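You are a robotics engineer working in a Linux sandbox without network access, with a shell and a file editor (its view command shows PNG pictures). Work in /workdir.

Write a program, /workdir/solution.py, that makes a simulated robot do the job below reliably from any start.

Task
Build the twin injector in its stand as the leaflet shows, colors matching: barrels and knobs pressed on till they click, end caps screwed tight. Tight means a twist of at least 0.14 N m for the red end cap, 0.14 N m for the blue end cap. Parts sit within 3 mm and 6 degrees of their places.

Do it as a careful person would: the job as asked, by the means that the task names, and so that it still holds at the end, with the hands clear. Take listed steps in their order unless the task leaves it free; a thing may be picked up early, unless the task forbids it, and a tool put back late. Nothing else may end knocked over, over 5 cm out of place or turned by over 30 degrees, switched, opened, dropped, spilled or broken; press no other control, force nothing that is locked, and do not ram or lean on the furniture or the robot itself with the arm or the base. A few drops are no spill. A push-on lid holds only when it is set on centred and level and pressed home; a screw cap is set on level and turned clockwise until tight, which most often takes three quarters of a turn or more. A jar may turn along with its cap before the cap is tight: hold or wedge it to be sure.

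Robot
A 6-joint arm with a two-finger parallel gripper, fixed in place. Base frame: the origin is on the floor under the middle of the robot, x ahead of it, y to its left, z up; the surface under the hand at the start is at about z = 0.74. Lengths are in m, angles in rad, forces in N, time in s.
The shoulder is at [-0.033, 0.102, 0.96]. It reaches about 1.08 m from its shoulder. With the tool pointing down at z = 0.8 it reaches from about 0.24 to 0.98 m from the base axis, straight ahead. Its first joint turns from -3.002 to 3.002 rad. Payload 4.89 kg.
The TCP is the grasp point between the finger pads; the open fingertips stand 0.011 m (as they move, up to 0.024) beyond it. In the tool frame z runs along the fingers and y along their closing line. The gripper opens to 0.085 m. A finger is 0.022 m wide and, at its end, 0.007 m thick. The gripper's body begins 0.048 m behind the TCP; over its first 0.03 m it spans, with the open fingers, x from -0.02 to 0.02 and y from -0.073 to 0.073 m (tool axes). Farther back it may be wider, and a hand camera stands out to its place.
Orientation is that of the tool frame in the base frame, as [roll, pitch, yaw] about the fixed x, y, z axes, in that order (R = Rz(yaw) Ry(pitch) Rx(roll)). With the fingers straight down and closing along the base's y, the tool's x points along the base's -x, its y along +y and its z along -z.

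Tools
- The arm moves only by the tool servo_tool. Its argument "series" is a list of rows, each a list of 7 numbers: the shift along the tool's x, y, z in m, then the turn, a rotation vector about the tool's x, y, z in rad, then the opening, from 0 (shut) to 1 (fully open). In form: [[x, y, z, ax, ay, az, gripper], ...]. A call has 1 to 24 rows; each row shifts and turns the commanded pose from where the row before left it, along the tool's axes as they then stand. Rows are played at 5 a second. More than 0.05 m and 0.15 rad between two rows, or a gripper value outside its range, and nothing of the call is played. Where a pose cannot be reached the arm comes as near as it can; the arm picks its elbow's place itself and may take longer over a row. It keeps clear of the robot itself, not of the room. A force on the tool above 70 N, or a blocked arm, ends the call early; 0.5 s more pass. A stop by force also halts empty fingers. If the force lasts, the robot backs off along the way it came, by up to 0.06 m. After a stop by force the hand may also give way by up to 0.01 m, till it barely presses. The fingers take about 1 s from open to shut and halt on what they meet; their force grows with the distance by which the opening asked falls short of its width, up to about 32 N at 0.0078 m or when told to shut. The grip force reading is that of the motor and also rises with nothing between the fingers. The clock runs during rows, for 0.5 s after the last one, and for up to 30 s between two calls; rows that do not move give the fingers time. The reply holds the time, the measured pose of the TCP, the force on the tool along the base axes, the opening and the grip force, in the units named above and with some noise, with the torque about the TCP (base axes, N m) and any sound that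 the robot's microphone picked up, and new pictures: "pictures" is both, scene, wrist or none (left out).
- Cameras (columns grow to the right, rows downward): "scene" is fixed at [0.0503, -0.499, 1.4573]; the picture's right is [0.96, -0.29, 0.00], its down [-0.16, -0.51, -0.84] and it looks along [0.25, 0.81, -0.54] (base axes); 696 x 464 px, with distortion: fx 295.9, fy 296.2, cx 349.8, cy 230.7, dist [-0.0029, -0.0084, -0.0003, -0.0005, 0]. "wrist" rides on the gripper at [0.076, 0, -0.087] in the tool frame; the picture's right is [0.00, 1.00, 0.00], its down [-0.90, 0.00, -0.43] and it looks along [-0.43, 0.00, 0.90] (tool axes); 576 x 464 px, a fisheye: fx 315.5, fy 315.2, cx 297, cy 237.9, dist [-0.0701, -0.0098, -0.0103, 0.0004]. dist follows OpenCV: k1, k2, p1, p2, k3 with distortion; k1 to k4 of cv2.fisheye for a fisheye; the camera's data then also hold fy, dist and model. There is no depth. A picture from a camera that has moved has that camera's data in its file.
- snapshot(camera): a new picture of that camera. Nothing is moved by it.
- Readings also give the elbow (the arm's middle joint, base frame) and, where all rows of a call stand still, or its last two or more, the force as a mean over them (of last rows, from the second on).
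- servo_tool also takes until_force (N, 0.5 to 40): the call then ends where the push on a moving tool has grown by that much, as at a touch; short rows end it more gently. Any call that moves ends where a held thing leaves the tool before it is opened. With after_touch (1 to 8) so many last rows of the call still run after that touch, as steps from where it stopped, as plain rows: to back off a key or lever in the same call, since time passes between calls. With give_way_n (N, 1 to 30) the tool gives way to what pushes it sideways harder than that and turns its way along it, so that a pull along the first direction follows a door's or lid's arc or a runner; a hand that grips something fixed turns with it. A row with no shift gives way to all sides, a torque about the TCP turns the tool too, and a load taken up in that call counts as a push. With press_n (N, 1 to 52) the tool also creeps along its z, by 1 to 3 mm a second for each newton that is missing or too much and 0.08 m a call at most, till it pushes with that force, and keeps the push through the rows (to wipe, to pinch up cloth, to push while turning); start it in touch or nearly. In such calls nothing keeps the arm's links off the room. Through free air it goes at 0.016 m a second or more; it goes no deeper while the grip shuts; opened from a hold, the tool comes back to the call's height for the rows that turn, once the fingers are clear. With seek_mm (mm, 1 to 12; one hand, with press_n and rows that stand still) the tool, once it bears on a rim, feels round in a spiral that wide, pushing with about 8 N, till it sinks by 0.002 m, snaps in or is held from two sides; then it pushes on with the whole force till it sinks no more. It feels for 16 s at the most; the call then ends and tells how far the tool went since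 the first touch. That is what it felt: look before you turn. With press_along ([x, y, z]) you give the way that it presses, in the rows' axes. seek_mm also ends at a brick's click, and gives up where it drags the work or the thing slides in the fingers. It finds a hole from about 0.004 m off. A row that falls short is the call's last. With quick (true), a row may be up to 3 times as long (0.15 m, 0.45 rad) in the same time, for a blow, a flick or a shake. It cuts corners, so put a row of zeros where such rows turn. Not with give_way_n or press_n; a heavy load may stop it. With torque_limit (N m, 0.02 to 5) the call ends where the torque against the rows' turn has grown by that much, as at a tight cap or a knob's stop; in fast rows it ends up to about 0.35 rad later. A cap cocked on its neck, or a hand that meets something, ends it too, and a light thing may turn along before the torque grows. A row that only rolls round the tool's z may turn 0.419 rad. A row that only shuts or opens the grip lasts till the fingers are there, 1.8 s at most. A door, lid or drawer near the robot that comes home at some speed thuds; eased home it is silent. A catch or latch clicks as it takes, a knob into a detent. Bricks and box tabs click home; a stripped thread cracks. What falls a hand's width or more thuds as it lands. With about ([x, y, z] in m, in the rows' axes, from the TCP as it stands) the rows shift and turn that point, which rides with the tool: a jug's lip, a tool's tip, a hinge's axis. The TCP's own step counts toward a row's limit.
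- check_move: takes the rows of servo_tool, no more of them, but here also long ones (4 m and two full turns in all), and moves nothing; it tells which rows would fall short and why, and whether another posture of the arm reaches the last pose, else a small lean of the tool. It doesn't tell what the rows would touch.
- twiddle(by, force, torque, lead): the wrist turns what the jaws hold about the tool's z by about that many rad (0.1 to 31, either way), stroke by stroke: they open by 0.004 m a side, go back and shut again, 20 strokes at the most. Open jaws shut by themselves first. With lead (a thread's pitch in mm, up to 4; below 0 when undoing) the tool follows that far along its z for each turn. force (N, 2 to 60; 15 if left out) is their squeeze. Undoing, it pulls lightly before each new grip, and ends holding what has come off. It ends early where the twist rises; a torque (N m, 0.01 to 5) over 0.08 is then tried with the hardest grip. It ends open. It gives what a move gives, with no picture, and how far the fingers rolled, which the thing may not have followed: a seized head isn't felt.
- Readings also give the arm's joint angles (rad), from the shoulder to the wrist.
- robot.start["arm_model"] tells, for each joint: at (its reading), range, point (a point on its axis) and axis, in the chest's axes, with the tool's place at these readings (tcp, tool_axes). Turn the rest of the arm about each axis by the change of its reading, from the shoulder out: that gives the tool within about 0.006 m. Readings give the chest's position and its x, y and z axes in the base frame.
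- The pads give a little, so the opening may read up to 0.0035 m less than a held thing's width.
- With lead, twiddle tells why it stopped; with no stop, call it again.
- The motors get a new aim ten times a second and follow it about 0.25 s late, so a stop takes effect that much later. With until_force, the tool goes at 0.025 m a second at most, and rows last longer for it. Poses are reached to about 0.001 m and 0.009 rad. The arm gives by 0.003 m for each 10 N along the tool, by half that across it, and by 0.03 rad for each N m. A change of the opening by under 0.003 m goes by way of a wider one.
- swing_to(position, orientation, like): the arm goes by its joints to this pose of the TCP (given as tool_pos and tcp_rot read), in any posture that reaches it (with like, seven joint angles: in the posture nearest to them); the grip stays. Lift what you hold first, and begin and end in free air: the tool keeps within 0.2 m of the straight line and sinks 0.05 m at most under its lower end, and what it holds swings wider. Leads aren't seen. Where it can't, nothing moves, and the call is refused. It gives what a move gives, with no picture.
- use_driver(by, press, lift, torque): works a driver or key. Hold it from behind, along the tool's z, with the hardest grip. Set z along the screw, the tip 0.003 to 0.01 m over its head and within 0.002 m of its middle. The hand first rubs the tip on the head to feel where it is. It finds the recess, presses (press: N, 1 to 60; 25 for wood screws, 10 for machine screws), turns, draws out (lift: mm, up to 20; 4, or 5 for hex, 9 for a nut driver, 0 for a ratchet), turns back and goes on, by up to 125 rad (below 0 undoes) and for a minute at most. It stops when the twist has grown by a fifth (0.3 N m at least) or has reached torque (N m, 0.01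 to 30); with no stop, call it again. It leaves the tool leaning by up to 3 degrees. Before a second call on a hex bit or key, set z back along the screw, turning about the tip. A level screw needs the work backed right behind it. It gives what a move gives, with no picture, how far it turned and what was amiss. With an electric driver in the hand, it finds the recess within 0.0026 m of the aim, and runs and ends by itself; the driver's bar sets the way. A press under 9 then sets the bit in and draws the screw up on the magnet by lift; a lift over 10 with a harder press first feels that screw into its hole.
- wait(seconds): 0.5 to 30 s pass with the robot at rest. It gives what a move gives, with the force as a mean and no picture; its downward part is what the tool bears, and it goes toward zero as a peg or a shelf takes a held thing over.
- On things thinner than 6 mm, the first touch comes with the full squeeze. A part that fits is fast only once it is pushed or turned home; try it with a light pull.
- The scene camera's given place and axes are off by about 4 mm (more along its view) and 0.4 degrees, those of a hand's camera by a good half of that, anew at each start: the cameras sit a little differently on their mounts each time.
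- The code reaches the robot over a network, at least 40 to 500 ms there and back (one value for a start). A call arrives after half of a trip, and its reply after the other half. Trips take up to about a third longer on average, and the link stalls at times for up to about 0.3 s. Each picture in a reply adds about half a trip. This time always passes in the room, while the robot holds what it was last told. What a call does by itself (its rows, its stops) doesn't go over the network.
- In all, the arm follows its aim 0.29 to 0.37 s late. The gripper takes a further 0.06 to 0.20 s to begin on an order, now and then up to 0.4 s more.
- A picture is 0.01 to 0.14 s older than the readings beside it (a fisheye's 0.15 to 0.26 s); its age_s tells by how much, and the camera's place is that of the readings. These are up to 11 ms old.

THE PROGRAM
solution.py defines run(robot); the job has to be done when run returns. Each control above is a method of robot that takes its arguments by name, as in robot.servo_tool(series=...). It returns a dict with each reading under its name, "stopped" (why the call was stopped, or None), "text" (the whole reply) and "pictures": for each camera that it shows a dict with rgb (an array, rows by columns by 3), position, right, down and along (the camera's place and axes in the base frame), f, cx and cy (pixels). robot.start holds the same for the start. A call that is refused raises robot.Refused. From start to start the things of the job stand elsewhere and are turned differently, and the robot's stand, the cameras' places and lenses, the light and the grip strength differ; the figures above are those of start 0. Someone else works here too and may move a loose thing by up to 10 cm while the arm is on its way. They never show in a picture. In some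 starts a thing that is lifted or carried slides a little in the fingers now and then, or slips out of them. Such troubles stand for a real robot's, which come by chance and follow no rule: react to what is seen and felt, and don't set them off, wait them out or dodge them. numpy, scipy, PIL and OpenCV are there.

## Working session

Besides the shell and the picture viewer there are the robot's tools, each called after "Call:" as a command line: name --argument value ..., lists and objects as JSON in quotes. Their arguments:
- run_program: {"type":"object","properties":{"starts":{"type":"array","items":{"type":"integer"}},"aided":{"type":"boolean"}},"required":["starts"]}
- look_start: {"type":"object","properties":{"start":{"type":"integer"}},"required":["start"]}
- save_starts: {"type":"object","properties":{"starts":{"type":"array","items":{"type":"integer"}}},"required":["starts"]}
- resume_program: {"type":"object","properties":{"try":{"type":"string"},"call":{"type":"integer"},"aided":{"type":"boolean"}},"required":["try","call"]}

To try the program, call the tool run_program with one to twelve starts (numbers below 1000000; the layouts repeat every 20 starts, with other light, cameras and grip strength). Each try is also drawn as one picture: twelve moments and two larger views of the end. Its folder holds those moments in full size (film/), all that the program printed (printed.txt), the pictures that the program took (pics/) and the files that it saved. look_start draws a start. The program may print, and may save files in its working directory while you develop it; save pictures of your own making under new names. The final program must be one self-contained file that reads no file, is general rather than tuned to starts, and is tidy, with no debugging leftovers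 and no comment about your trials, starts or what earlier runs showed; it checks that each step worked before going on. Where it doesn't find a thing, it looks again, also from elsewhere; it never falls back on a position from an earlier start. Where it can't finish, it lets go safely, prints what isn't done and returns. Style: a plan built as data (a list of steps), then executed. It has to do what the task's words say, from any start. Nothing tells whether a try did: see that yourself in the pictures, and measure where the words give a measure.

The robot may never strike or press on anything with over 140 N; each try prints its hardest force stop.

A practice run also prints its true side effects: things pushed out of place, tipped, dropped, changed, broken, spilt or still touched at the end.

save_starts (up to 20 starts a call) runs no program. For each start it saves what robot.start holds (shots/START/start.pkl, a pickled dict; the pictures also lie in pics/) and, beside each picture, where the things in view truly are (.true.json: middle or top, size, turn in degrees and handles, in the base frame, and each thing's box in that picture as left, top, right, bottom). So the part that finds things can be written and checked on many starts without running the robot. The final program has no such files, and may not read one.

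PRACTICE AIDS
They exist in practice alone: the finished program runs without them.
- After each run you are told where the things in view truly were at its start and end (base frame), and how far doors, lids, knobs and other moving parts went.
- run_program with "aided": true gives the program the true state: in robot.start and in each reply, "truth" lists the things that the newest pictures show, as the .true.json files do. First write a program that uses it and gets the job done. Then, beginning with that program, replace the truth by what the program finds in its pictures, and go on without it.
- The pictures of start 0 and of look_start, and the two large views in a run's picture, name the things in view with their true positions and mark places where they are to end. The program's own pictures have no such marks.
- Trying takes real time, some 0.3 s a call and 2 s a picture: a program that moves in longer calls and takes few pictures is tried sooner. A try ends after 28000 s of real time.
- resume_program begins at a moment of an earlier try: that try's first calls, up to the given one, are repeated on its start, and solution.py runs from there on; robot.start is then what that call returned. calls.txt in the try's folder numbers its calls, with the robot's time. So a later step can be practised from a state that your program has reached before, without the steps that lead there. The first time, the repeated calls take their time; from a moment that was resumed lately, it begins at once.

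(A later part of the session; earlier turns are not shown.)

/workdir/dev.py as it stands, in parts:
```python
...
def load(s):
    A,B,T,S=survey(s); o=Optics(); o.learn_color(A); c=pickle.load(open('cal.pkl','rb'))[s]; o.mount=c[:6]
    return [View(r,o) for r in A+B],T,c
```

View /workdir/v/a.png

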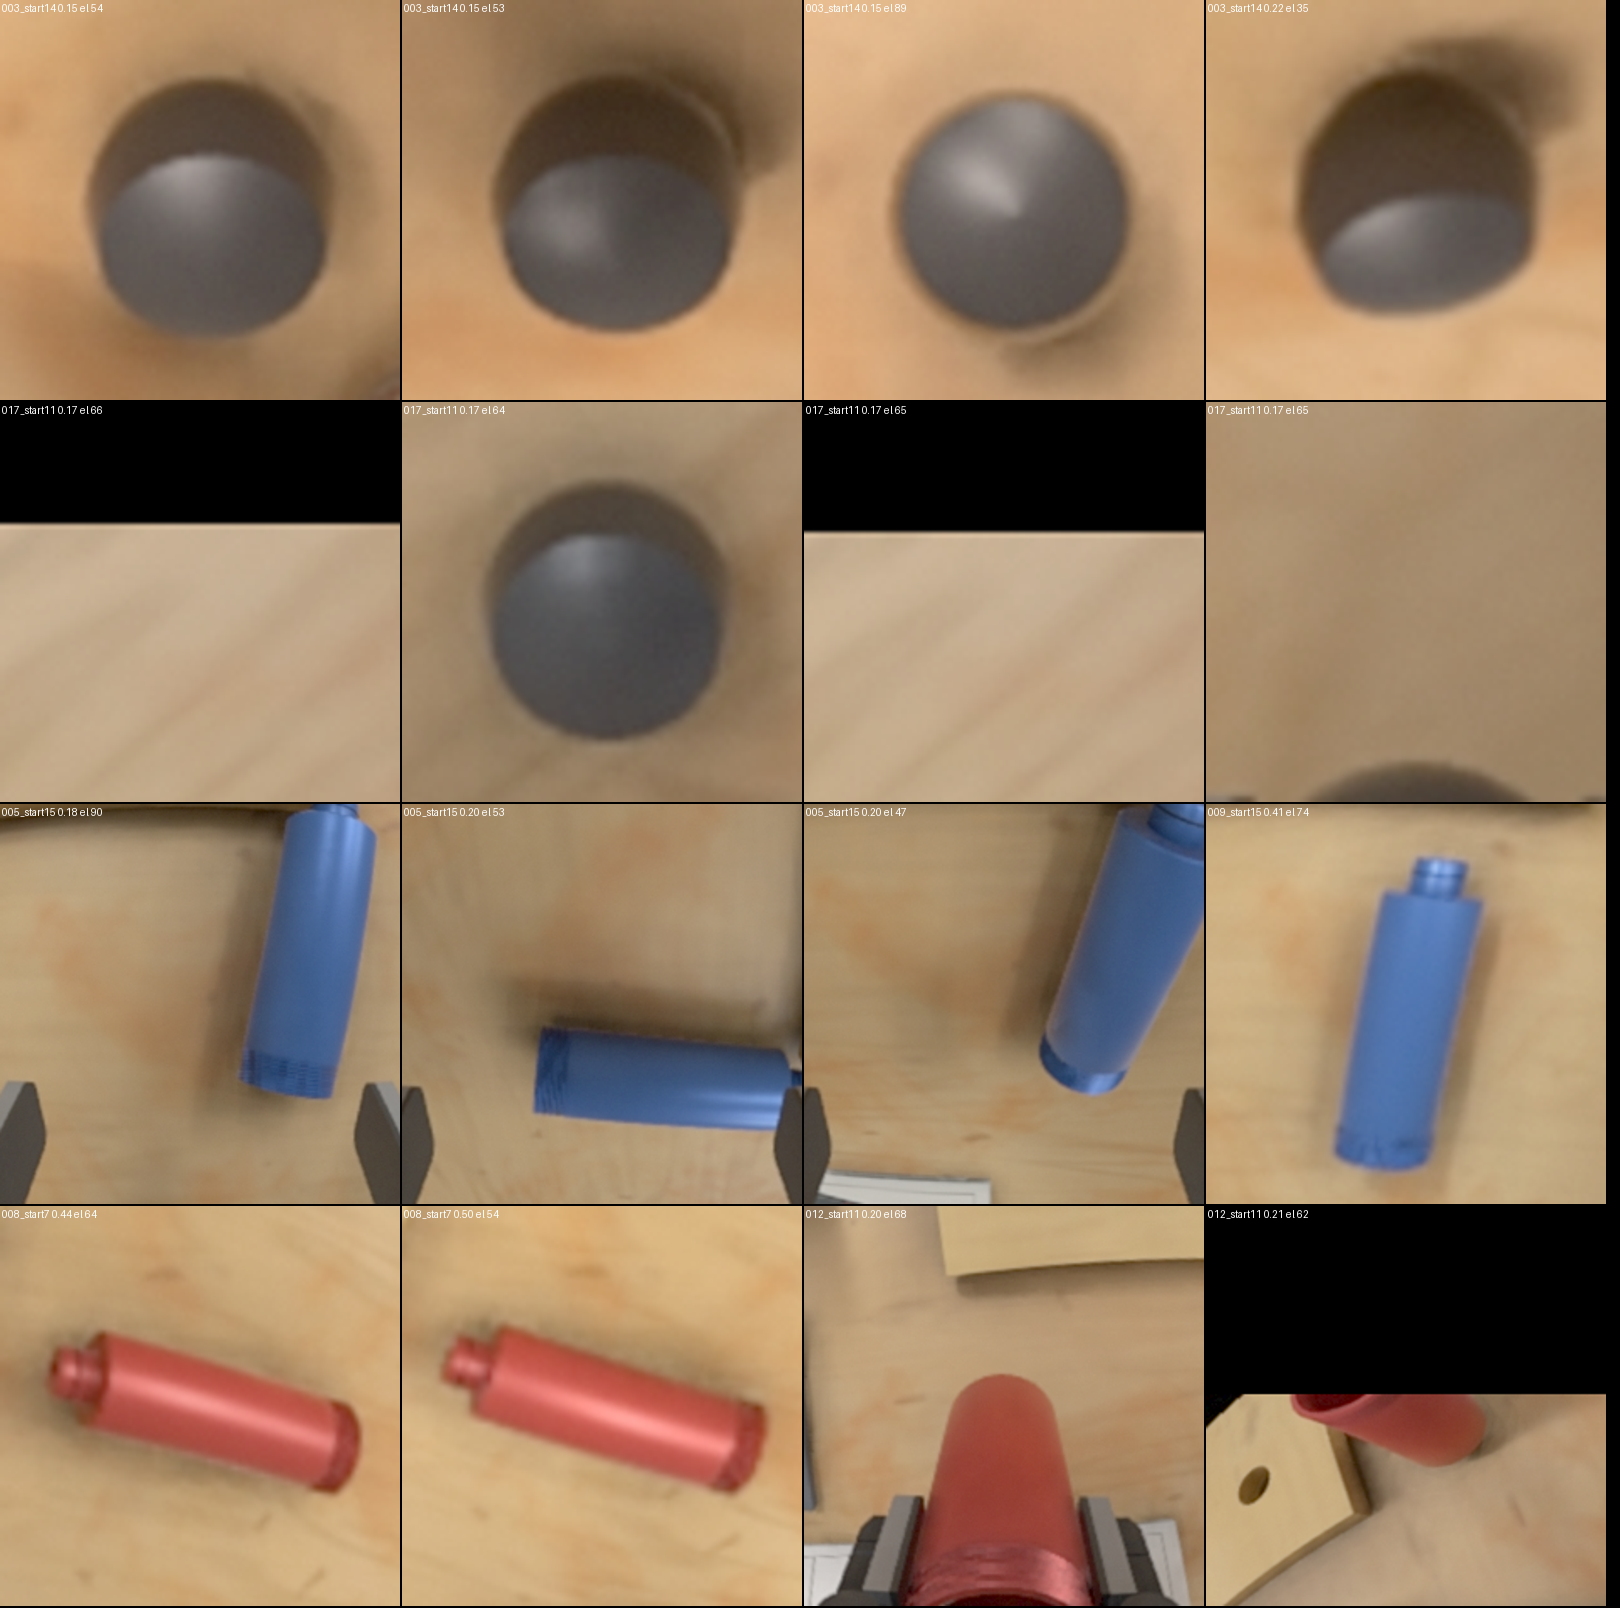

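```bash
cd /workdir && grep -v -e "^ *T " runs/012_start11/printed.txt | cut -c1-210 | sed -n 8,48p; echo; cut -c1-200 runs/015_start11/printed.txt | sed -n 1,45p
```

```text
8 block over [438.9 102.8 847.8] [ 3. -1.] -24.2 F [0.97, -0.09, -0.44] M [0.01, 0.0, -0.03] w 0.0705 0.0  
  fit block [440.49 102.49 738.82] tilt [-0.59  0.3 ] yaw 156.13 0.9 526
  settle  [0.51 0.51 0.51 0.62 0.76]
15 block grip [440.1 102.  778.9] [ 4. -2.] -24.2 F [-0.04, 0.22, 0.03] M [0.01, 0.0, -0.02] w 0.0438 40.7  
16 block lift [440.  102.4 840.1] [ 4. -2.] -24.2 F [-0.62, 0.14, -2.96] M [0.0, 0.0, 0.03] w 0.0438 41.3  
  hand [-0.15  0.42 40.09] [   0.66    4.62 -999.99] -> [-0.6   0.34 39.63] [   8.08    4.32 -999.96] 0.76 437
19 block over stand [650.4 225.9 841.5] [-14.  -1.] 124.7 F [0.35, -0.13, -3.98] M [0.0, -0.01, 0.01] w 0.0438 41.5  
  stand now [648.93 225.39 741.72] tilt [0.09 4.58] yaw -54.74 0.8343367576599121 349
  settle  [0.27]
21 block at stand [650.  225.6 817.4] [-14.  -1.] 124.7 F [0.03, 0.12, -3.56] M [0.03, -0.01, 0.01] w 0.0438 41.3  
22 down [649.5 225.5 810.2] [-15.   0.] 124.9 F [-1.1, -2.4, -4.0] M [-0.06, 0.01, 0.13] w 0.0438 41.5 stopped in row 5: the force on the tool changed by as much as was aske {'stopped in row 5': "the force on t
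23 rest [649.6 225.5 810.3] [-16.  -1.] 125.0 F [-1.95, -1.87, -3.93] M [-0.06, 0.04, 0.17] w 0.0438 41.6  
24 press [649.3 225.3 803.3] [-12.   2.] 125.0 F [-3.97, -0.05, -2.02] M [0.05, 0.04, 0.15] w 0.0438 41.2  
25 rest [649.3 225.3 803.2] [-12.   1.] 125.0 F [-5.24, 1.0, -0.95] M [0.04, 0.05, 0.18] w 0.0438 41.4  
26 open [649.3 225.4 803.2] [-12.   2.] 125.0 F [-0.17, -0.04, -0.64] M [0.04, 0.0, 0.01] w 0.0603 0.1  
27 up [650.6 224.7 883. ] [-13.   0.] 125.0 F [-0.4, 0.5, 0.3] M [0.01, -0.02, 0.0] w 0.0603 0.1  
28 block [648.1 231.  880.3] [-10.  -9.] -175.0 F [0.2, -0.6, 0.0] M [-0.02, 0.0, -0.02] w 0.0603 0.0  {'out of reach, approached as far as the arm can': 'row 9 (row 9: joint 6 at its end (1 is at the shoulder)
   single [649.63 225.25 758.69] tilt [-1.15  0.74] yaw -54.70 0.66
29 block [640.9 221.2 880.6] [-9. -1.] 20.4 F [0.25, -0.06, 0.19] M [0.01, 0.01, 0.0] w 0.0603 0.0  
   single [649.82 225.48 758.83] tilt [-0.29  3.29] yaw -54.75 0.82
30 block [653.3 215.  880.3] [-5. -2.] 106.4 F [0.03, 0.23, 0.02] M [0.0, -0.01, 0.02] w 0.0603 0.0  
   single [649.46 225.36 758.64] tilt [-0.69  1.09] yaw -54.69 0.76
  measured block [649.82 225.48 758.89] tilt [-4.8  -1.84] yaw -54.75 0.74 1565
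33 red barrel over [512.7 358.8 917.1] [-8. -4.] 38.3 F [0.51, 0.2, -0.64] M [0.02, -0.03, 0.02] w 0.0603 0.1  
  fit red barrel [514.29 359.09 739.21] tilt [-0.36 -0.2 ] yaw 30.01 0.85 172
  settle  [0.45]
36 red barrel grip [514.1 359.5 838.4] [-3. -2.] 38.3 F [0.13, 0.05, 0.17] M [0.01, 0.01, 0.05] w 0.0379 40.7  
37 red barrel lift [514.9 358.7 898.1] [-3. -2.] 38.3 F [-0.5, -0.32, -0.74] M [-0.02, 0.0, 0.03] w 0.0379 40.2  
  hand [ 0.1  -0.08 99.19] [   0.41   -3.52 -999.99] -> [-0.34  0.01 99.81] [   -1.41    -1.11 -1000.  ] 0.81 190
40 over port [629.7 255.5 937.1] [-7. -3.] -55.0 F [0.35, 0.37, -1.69] M [0.0, -0.02, 0.0] w 0.0379 40.8  
  block now [650.43 225.18 758.89] tilt [-4.79 -1.86] yaw -54.59 0.6503761410713196 143
  settle  [1.46 0.27]
43 at port [628.9 255.  911. ] [2. 1.] -55.0 F [0.15, 0.07, -1.18] M [0.02, 0.0, 0.0] w 0.0379 40.7  
44 down [628.4 254.8 901.2] [ 0. -0.] -55.0 F [0.6, 0.9, -2.6] M [0.01, -0.02, 0.04] w 0.0379 40.3 stopped in row 6: the force on the tool changed by as much as was aske {'stopped in row 6': "the force on the t
45 rest [628.4 254.8 901.4] [ 0. -0.] -55.0 F [0.22, -0.14, -2.81] M [-0.04, 0.05, -0.03] w 0.0379 40.6  
46 press 8 [628.6 255.  897.6] [1. 2.] -55.0 F [-1.18, -0.65, 5.1] M [-0.07, 0.19, -0.01] w 0.0379 40.2  
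47 press 14 [628.4 254.8 896.5] [-3. -1.] -55.0 F [-2.04, -0.45, 11.79] M [-0.05, 0.18, 0.03] w 0.0379 40.3  
48 press 20 [628.6 254.7 892.1] [-4. -7.] -55.1 F [-1.32, -1.71, 16.62] M [-0.08, 0.13, -0.02] w 0.0379 40.6  {'heard': 'snap'}
49 press 28 [628.6 254.6 880.4] [-3. -9.] -55.3 F [-2.37, -2.3, 20.4] M [-0.09, 0.11, -0.1] w 0.0376 40.3  
50 press 36 [628.7 254.6 879.4] [-4. -7.] -55.2 F [-5.39, -2.85, 33.08] M [-0.11, 0.28, -0.1] w 0.0376 40.7  
51 press 44 [628.7 254.6 879.2] [-4. -7.] -55.2 F [-7.72, -3.58, 42.01] M [-0.17, 0.38, -0.1] w 0.0376 40.9  

  settle  [0.7  0.46]
5 grip [629.2 255.1 928.1] [-1.  3.] 169.9 F [-0.19, -0.11, 0.11] M [-0.02, 0.02, -0.04] w 0.0464 41.2  
6 turn [629.5 255.2 927.9] [-1.  1.] 112.6 F [0.1, -0.8, 3.7] M [-0.04, 0.06, 0.03] w 0.0464 40.4  
7 turn [629.7 254.9 927.7] [-2.  3.] 55.3 F [-0.6, -0.2, 3.7] M [0.0, 0.06, 0.04] w 0.0464 40.7  
8 turn [629.6 254.6 927.5] [-3.  3.] 17.5 F [-0.4, -0.2, 0.8] M [-0.02, -0.03, -0.15] w 0.0464 41.3 stopped in row 5: the torque grew by the amount asked; the commanded p {'stopped in row 5': 'the tor
9 tighten [629.6 254.6 927.5] [-2.  2.] 16.7 F [-0.24, 0.11, 0.07] M [0.0, -0.04, 0.12] w 0.0464 41.1  
10 tighten [629.6 254.6 927.5] [-2.  2.] 15.8 F [-0.19, -0.01, -0.22] M [0.0, -0.04, 0.12] w 0.0464 41.1  
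11 tighten [629.6 254.6 927.5] [-2.  3.] 14.4 F [-0.28, 0.07, 0.14] M [0.0, -0.04, 0.09] w 0.0464 41.4  
12 tighten [629.5 254.7 927.5] [-4.  3.] 13.4 F [-0.21, 0.06, -0.01] M [0.01, -0.03, 0.08] w 0.0464 40.8  
13 tighten [629.5 254.7 927.5] [-4.  3.] 12.1 F [-0.21, 0.22, -0.1] M [0.0, -0.02, 0.11] w 0.0464 41.1  
14 tighten [629.5 254.7 927.5] [-4.  2.] 11.1 F [-0.1, 0.03, 0.17] M [0.02, 0.04, 0.12] w 0.0464 41.0  
15 tighten [629.5 254.7 927.5] [-4.  3.] 9.8 F [-0.28, 0.17, -0.24] M [0.01, 0.02, 0.09] w 0.0464 40.9  
16 tighten [629.4 254.6 927.5] [-4.  1.] 8.7 F [-0.37, -0.4, 0.12] M [-0.01, 0.03, 0.1] w 0.0464 41.0  
17 tighten [629.4 254.6 927.5] [-4.  1.] 7.7 F [-0.13, -0.13, 0.02] M [0.03, 0.0, 0.1] w 0.0464 41.1  
18 tighten [629.4 254.6 927.5] [-4.  1.] 6.3 F [-0.22, -0.06, 0.41] M [0.02, -0.05, 0.09] w 0.0464 41.5  
19 tighten [629.4 254.6 927.5] [-4.  2.] 5.5 F [-0.5, -0.38, 0.15] M [0.0, 0.0, 0.13] w 0.0464 40.8  
20 tighten [629.4 254.6 927.5] [-4.  2.] 4.2 F [-0.42, -0.27, 0.05] M [-0.02, 0.0, 0.1] w 0.0464 41.5  
21 look [629.4 254.6 927.5] [-4.  2.] 4.2 F [0.1, -0.16, 0.0] M [0.02, -0.01, 0.07] w 0.0464 40.8  
    T red barrel [0.629, 0.255, 0.853] -76.0 0 [0.794, 0.913]
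    T red end cap [0.629, 0.255, 0.91] 5.0 0 [0.901, 0.919]
    T blue barrel [0.67, 0.195, 0.854] 48.0 0 [0.794, 0.913]
    T blue end cap [0.671, 0.195, 0.912] -145.0 0 [0.903, 0.921]
22 open [629.4 254.5 927.5] [-4.  2.] 4.2 F [-0.06, -0.14, 0.13] M [-0.02, -0.01, 0.0] w 0.0561 0.0  
23 up [ 629.5  254.6 1017.4] [-4.  2.] 4.2 F [0.02, 0.07, 0.67] M [0.01, -0.02, 0.0] w 0.0561 0.0  
    T red barrel [0.629, 0.255, 0.853] -76.0 0 [0.794, 0.913]
    T red end cap [0.629, 0.255, 0.91] 5.0 0 [0.901, 0.919]
    T blue barrel [0.67, 0.195, 0.854] 48.0 0 [0.794, 0.913]
    T blue end cap [0.671, 0.195, 0.912] -145.0 0 [0.903, 0.921]
  settle  [0.11]
27 grip [671.1 196.  927.8] [-2. -2.] 169.4 F [0.11, -0.12, 0.0] M [0.0, 0.01, 0.0] w 0.0462 40.5  
28 turn [670.8 195.5 927.5] [-1.  1.] 112.3 F [0.0, -2.2, 4.6] M [-0.1, 0.05, 0.05] w 0.0462 40.6  
29 turn [670.7 195.7 927.3] [-4.  3.] 54.9 F [-1.7, -1.2, 3.7] M [-0.01, 0.01, 0.02] w 0.0462 41.2  
30 turn [670.6 196.  927.1] [-5.  4.] -2.4 F [-0.8, -0.5, 5.4] M [-0.01, 0.05, 0.02] w 0.0462 40.6  
31 turn [670.5 196.5 927. ] [-5.  4.] -59.6 F [-4.4, -0.4, 5.1] M [-0.05, 0.16, 0.0] w 0.0462 40.6  
32 turn [670.9 196.5 926.8] [-3.  5.] -116.8 F [-0.1, -0.1, 3.5] M [0.0, 0.05, 0.03] w 0.0462 40.6  
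33 open [670.7 196.4 925.2] [-3.  5.] -116.8 F [-0.19, -0.25, 0.89] M [0.03, -0.01, 0.02] w 0.0565 0.0  
34 back [670.8 196.5 925. ] [2. 5.] 169.7 F [0.2, 0.1, 0.5] M [-0.01, 0.01, 0.01] w 0.0565 0.1  
  settle  [0.51 0.51 0.7  0.7  0.94]
40 grip [670.2 195.6 927.6] [-3. -7.] 169.7 F [0.02, 0.16, 0.24] M [0.0, -0.01, 0.02] w 0.0466 40.8  
41 turn [670.5 195.8 927.3] [-6.  1.] 112.4 F [-1.5, -0.5, 3.7] M [0.01, 0.04, 0.05] w 0.0466 40.9  
42 turn [670.2 195.9 927.1] [-2.  1.] 55.3 F [-0.4, 0.6, 2.6] M [0.0, 0.02, 0.04] w 0.0466 41.0  
43 turn [670.5 196.1 926.8] [1. 2.] -2.0 F [-0.4, 0.4, 5.3] M [0.13, 0.09, 0.01] w 0.0466 40.2  
44 turn [670.5 195.8 926.6] [ 1. -1.] -59.5 F [0.1, 0.0, 2.1] M [0.01, 0.02, 0.04] w 0.0466 40.7  
45 turn [670.3 195.7 926.3] [-2. -3.] -116.8 F [-0.3, 0.1, 2.4] M [-0.01, 0.0, 0.04] w 0.0466 40.7  
46 open [670.2 195.7 925.3] [-2. -3.] -116.8 F [0.05, 0.02, 0.69] M [-0.04, -0.01, -0.02] w 0.0557 0.0  
```

```bash
cd /workdir && cut -c1-200 runs/016_start11/printed.txt | head -34; cut -c1-200 runs/014_start11/printed.txt | sed -n 6,18p;  cut -c1-200 runs/017_start11/printed.txt | sed -n 10,36p
```

```text
1 press 4 [671.5 195.6 926.4] [-3.  2.] 150.0 F [-0.67, -0.29, 3.62] M [0.01, 0.0, 0.08] w 0.0467 40.0  
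2 turn [671.2 195.4 926.3] [-3. -0.] 138.7 F [-0.2, -0.5, 4.9] M [0.01, 0.04, 0.13] w 0.0467 40.7  
3 turn [671.4 195.4 926.4] [-5.  3.] 127.2 F [-0.9, 0.0, 4.8] M [0.02, 0.04, 0.19] w 0.0467 40.9  
4 turn [671.2 195.2 926.3] [-3.  2.] 116.0 F [-1.6, 0.9, 4.8] M [-0.03, 0.05, 0.15] w 0.0467 40.8  
    [('blue barrel', 8.0, [0.794, 0.913]), ('blue end cap', -51.0, [0.901, 0.919])]
6 press 10 [671.3 195.2 926.3] [-4.  4.] 115.8 F [-2.11, -0.49, 9.17] M [-0.04, 0.13, 0.06] w 0.0467 40.2  
7 turn [671.  195.1 926.3] [-3.  1.] 104.5 F [-3.3, -0.9, 9.0] M [-0.03, 0.2, 0.16] w 0.0467 40.7  
8 turn [671.3 195.3 926.3] [-5.  5.] 93.1 F [-3.8, -0.7, 10.4] M [-0.03, 0.22, 0.2] w 0.0467 40.3  
9 turn [671.2 195.4 926.3] [-2.  4.] 81.5 F [-3.3, -2.0, 9.4] M [-0.03, 0.21, 0.21] w 0.0467 41.3  
    [('blue barrel', -20.0, [0.794, 0.913]), ('blue end cap', -86.0, [0.901, 0.919])]
11 press 16 [671.3 195.4 926.2] [-1.  2.] 81.2 F [-3.24, -0.77, 15.2] M [-0.04, 0.18, 0.1] w 0.0467 41.0  
12 turn [671.4 195.7 926.1] [-1. -1.] 70.1 F [-4.0, -1.3, 15.4] M [-0.04, 0.17, 0.23] w 0.0467 40.1  
13 turn [671.2 195.7 925.3] [-2. -3.] 58.7 F [-3.0, -0.7, 15.3] M [-0.03, 0.13, 0.26] w 0.0467 40.5  
14 turn [671.4 195.8 925. ] [-2. -3.] 47.3 F [-2.7, -0.5, 14.9] M [0.01, 0.06, 0.24] w 0.0467 41.0  
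    [('blue barrel', -48.0, [0.794, 0.913]), ('blue end cap', -119.0, [0.9, 0.919])]
16 press 22 [671.9 196.4 921.4] [-1. -1.] 46.8 F [-3.91, -0.45, 19.38] M [0.08, 0.13, 0.02] w 0.0467 40.5  
17 turn [671.7 196.4 920.7] [ 3. -7.] 36.1 F [-5.6, -1.0, 22.2] M [0.01, 0.13, 0.27] w 0.0467 40.7  
18 turn [671.2 196.2 920.6] [ 0. -9.] 24.6 F [-3.7, -0.1, 21.5] M [-0.02, 0.07, 0.22] w 0.0467 40.0  
19 turn [671.6 195.9 920.6] [ 0. -7.] 13.3 F [-4.3, -0.4, 22.1] M [-0.04, 0.07, 0.27] w 0.0467 40.2  
    [('blue barrel', -81.0, [0.794, 0.913]), ('blue end cap', -151.0, [0.901, 0.919])]
21 press 30 [671.7 196.1 920.6] [ 0. -9.] 12.7 F [-5.51, -0.4, 29.02] M [-0.02, 0.09, 0.11] w 0.0467 40.3  
22 turn [672.5 196.4 920.6] [-6. -7.] 1.7 F [-5.3, 0.1, 30.0] M [-0.03, 0.16, 0.31] w 0.0467 40.5  
23 turn [672.4 196.1 920.5] [-7. -6.] -9.7 F [-5.7, -0.7, 29.8] M [-0.16, 0.06, 0.34] w 0.0467 40.8  
24 turn [672.5 195.8 920.5] [-7. -8.] -21.3 F [-3.0, -1.6, 29.4] M [-0.23, 0.02, 0.28] w 0.0467 39.9  
    [('blue barrel', -113.0, [0.794, 0.913]), ('blue end cap', 177.0, [0.901, 0.919])]
26 press 3 [672.3 195.4 920.6] [-5. -8.] -21.7 F [0.35, -0.55, 5.97] M [-0.11, -0.24, 0.03] w 0.0467 39.4  
27 turn [671.6 195.3 920.6] [-12.  -5.] -44.7 F [1.1, -2.3, 3.0] M [-0.26, -0.06, 0.11] w 0.0467 39.5  
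28 turn [671.6 195.3 920.6] [-16.   3.] -67.5 F [-0.2, -2.2, 2.7] M [-0.35, 0.01, 0.15] w 0.0467 39.9  
29 turn [671.1 195.2 920.5] [-15.   6.] -90.3 F [-1.3, -3.9, 3.6] M [-0.37, 0.12, 0.13] w 0.0467 39.5  
30 turn [670.3 194.8 920.5] [-10.   8.] -113.2 F [-1.8, -1.7, 3.8] M [-0.32, 0.3, 0.12] w 0.0467 39.2  
31 turn [670.3 195.6 920.5] [-9. 11.] -136.4 F [-2.8, -1.1, 4.1] M [-0.12, 0.23, 0.07] w 0.0467 39.6  
    [('blue barrel', 133.0, [0.794, 0.913]), ('blue end cap', 63.0, [0.901, 0.919])]
  hand [-0.03  0.21 26.6 ] [   -1.03    -1.61 -1000.  ] -> [-0.73  0.49 28.35] [ -13.11   -1.88 -999.91] 0.81 151
11 over rod [ 629.6  254.  1015.9] [ 7. -4.] 135.2 F [0.17, 0.1, -0.59] M [-0.02, 0.0, -0.01] w 0.0466 40.8  
  settle  [0.73 0.44]
14 at rod [ 629.8  254.1 1002.3] [ 7. -4.] 135.2 F [0.13, -0.1, -0.26] M [-0.01, 0.02, 0.0] w 0.0466 40.9  
15 down [629.7 254.1 956.3] [ 7. -4.] 135.2 F [0.8, 0.1, -0.6] M [0.01, 0.05, 0.02] w 0.0466 40.1  
16 rest [629.6 254.1 956.4] [ 7. -4.] 135.2 F [-0.14, 0.14, -0.73] M [-0.03, 0.02, 0.0] w 0.0466 40.9  
  settle  [0.37]
18 down [629.1 254.2 936.8] [ 5. -3.] 135.2 F [-1.2, 0.1, -1.3] M [-0.01, 0.03, 0.0] w 0.0466 40.8 stopped in row 5: the force on the tool changed by as much as was aske {'stopped in row 5': "the forc
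19 rest [630.1 254.7 937.9] [ 7. -4.] 135.2 F [-0.74, 0.16, -0.07] M [-0.01, -0.01, -0.03] w 0.0466 41.1  
20 press [629.8 254.5 931.3] [-3.  3.] 135.2 F [-1.78, 0.12, 1.59] M [-0.06, 0.11, 0.01] w 0.0466 40.2  
    T red barrel [0.629, 0.255, 0.854] -63.0 1 [0.794, 0.913]
    T red end cap [0.63, 0.254, 0.914] 7.0 1 [0.905, 0.924]
    T blue barrel [0.67, 0.196, 0.854] 49.0 0 [0.794, 0.913]
15 over rods [ 649.1  225.4 1025.7] [-6.  5.] -54.5 F [0.11, -0.02, -1.2] M [-0.02, -0.01, 0.02] w 0.024 41.6  
  settle  [0.57 0.9  0.3 ]
19 at rods [649.1 225.4 999.1] [3. 9.] -55.0 F [0.24, 0.14, -0.52] M [0.01, 0.02, -0.01] w 0.024 41.4  
20 down [649.6 225.2 975.8] [2. 8.] -55.0 F [-0.7, 0.0, 0.1] M [-0.04, -0.04, -0.01] w 0.024 42.2 stopped in row 11: the force on the tool changed by as much as was ask {'stopped in row 11': "the forc
21 rest [649.6 225.2 975.8] [2. 8.] -55.0 F [-0.04, 0.13, 0.47] M [-0.09, -0.06, 0.0] w 0.024 42.1  
22 press [649.1 225.7 975.6] [-0.  4.] -55.0 F [-0.09, -0.48, 3.6] M [-0.09, -0.05, -0.01] w 0.024 41.8  
23 press [649.6 225.9 975.7] [-2.  6.] -55.0 F [-0.12, -0.13, 4.25] M [-0.12, -0.01, -0.01] w 0.024 41.9  
24 look [649.6 225.9 975.7] [-2.  6.] -55.0 F [-0.22, -0.06, 4.27] M [-0.12, -0.05, -0.03] w 0.024 42.3  
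    T gold yoke [0.65, 0.226, 0.955] 125.0 0 [0.949, 0.961]
25 open [649.5 225.9 975.7] [-2.  6.] -55.0 F [-0.2, 0.0, -0.09] M [0.0, -0.02, 0.01] w 0.0401 0.1  
26 up [ 649.8  225.4 1042.9] [-2.  6.] -55.0 F [-0.71, -0.37, 0.48] M [-0.04, 0.03, -0.01] w 0.0401 0.0  
    T gold yoke [0.65, 0.226, 0.955] 125.0 0 [0.949, 0.961]
30 knob over [629.9  59.7 824.9] [-1. -4.] 6.0 F [0.51, -0.42, -0.6] M [-0.01, 0.02, 0.03] w 0.0502 0.0  
  fit knob [631.93  60.24 739.15] tilt [-0.02  0.01] yaw -67.01 0.46 124
  settle  [1.3  0.27]
34 knob grip [632.1  60.4 766.2] [-1. -4.] 5.9 F [0.14, -0.09, 0.26] M [-0.01, 0.02, 0.04] w 0.0265 42.0  
35 knob lift [632.4  60.7 826.8] [-1. -4.] 6.0 F [-0.32, 0.11, 0.27] M [0.01, 0.01, -0.03] w 0.0265 42.1  
  hand [ 0.3  -0.1  27.05] [  -3.98   -1.58 -999.99] -> [-1.53  0.02 26.64] [   -0.23    -1.67 -1000.  ] 0.19 81
38 over tip [ 629.2  254.6 1025.6] [-1. -7.] -54.9 F [-0.03, -0.1, -0.25] M [-0.01, 0.01, 0.01] w 0.0265 41.6  
  settle  [0.47]
40 at tip [629.3 254.5 999.9] [-4. -2.] -54.9 F [0.15, 0.16, -0.17] M [-0.05, -0.02, -0.02] w 0.0265 41.8  
41 down [629.5 254.6 987.5] [-7. -3.] -54.9 F [0.8, -2.1, -1.7] M [-0.11, -0.01, -0.02] w 0.0265 41.9 stopped in row 6: the force on the tool changed by as much as was aske {'heard': 'snap', 'stopped 
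42 rest [629.5 254.7 987.6] [-7. -3.] -54.9 F [0.27, -1.55, -1.94] M [-0.11, 0.0, -0.01] w 0.0265 42.0  
43 press 5 [629.4 254.8 987.4] [-5. -4.] -54.9 F [0.04, -1.55, 5.03] M [-0.05, 0.03, 0.01] w 0.0265 42.3  
44 press 9 [629.6 254.9 987.3] [-4. -3.] -54.9 F [-0.58, -1.38, 8.21] M [-0.06, 0.1, 0.0] w 0.0265 42.0  
45 press 13 [629.5 255.1 987.3] [-5. -5.] -54.9 F [-0.59, -1.87, 12.49] M [-0.15, 0.15, -0.01] w 0.0265 41.8  
46 press 17 [629.5 255.  987.2] [-3. -9.] -54.9 F [-0.4, -2.02, 16.28] M [-0.02, 0.07, 0.01] w 0.0265 41.7  
```

```bash
cd /workdir && cat t_cal.py | head -20; python3 - <<'E'
import pickle,glob
seen=set()
for f in glob.glob('/workdir/runs/01*/log.pkl'):
    for t,r in pickle.load(open(f,'rb')):
        for k in r:
            if k.startswith('out of') or k=='heard' or (k=='stopped' and r[k]):
                s=(k,str(r[k])[-150:])
                if s not in seen: seen.add(s); print(s)
E
```

```text
from dev import *
out={}
for s in range(20):
    A,B,T,_=survey(s); o=Optics(); o.learn_color(A)
    t=time.time();V=[View(r,o) for r in A+B]; t1=time.time()
    c=[x['centre'] for x in T if x['name']=='injector stand'][0]
    x,n=calibrate(V,c); out[s]=x
    print(s,x*1e3,n,round(t1-t,1),round(time.time()-t1,1))
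pickle.dump(out,open('cal.pkl','wb'))
('stopped', 'stopped in row 5: the torque grew by the amount asked; the commanded pose is now the measured one')
('stopped', 'stopped in row 3: the torque grew by the amount asked; the commanded pose is now the measured one')
('stopped', "stopped in row 5: the force on the tool changed by as much as was asked; the commanded pose now lies on the row's line, as far along as the tool got")
('out of reach, approached as far as the arm can', 'row 9 (row 9: joint 6 at its end (1 is at the shoulder); short by 0.001 m and 0.14 rad)')
('stopped', "stopped in row 6: the force on the tool changed by as much as was asked; the commanded pose now lies on the row's line, as far along as the tool got")
('heard', 'snap')
('stopped', 'stopped in row 1: the held thing left the tool; the commanded pose is now the measured one')
('stopped', 'stopped in row 3: the held thing left the tool; the commanded pose is now the measured one')
('stopped', "stopped in row 3: the force on the tool changed by as much as was asked; the commanded pose now lies on the row's line, as far along as the tool got")
('stopped', 'stopped in row 23: it sank and bears again, or is held from two sides; the commanded pose is now the measured one')
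('out of reach, approached as far as the arm can', 'row 5 (row 5: joint 6 at its end (1 is at the shoulder); short by 0.001 m and 0.105 rad)')
('stopped', "stopped in row 11: the force on the tool changed by as much as was asked; the commanded pose now lies on the row's line, as far along as the tool got")
('stopped', "stopped in row 7: the force on the tool changed by as much as was asked; the commanded pose now lies on the row's line, as far along as the tool got")
```

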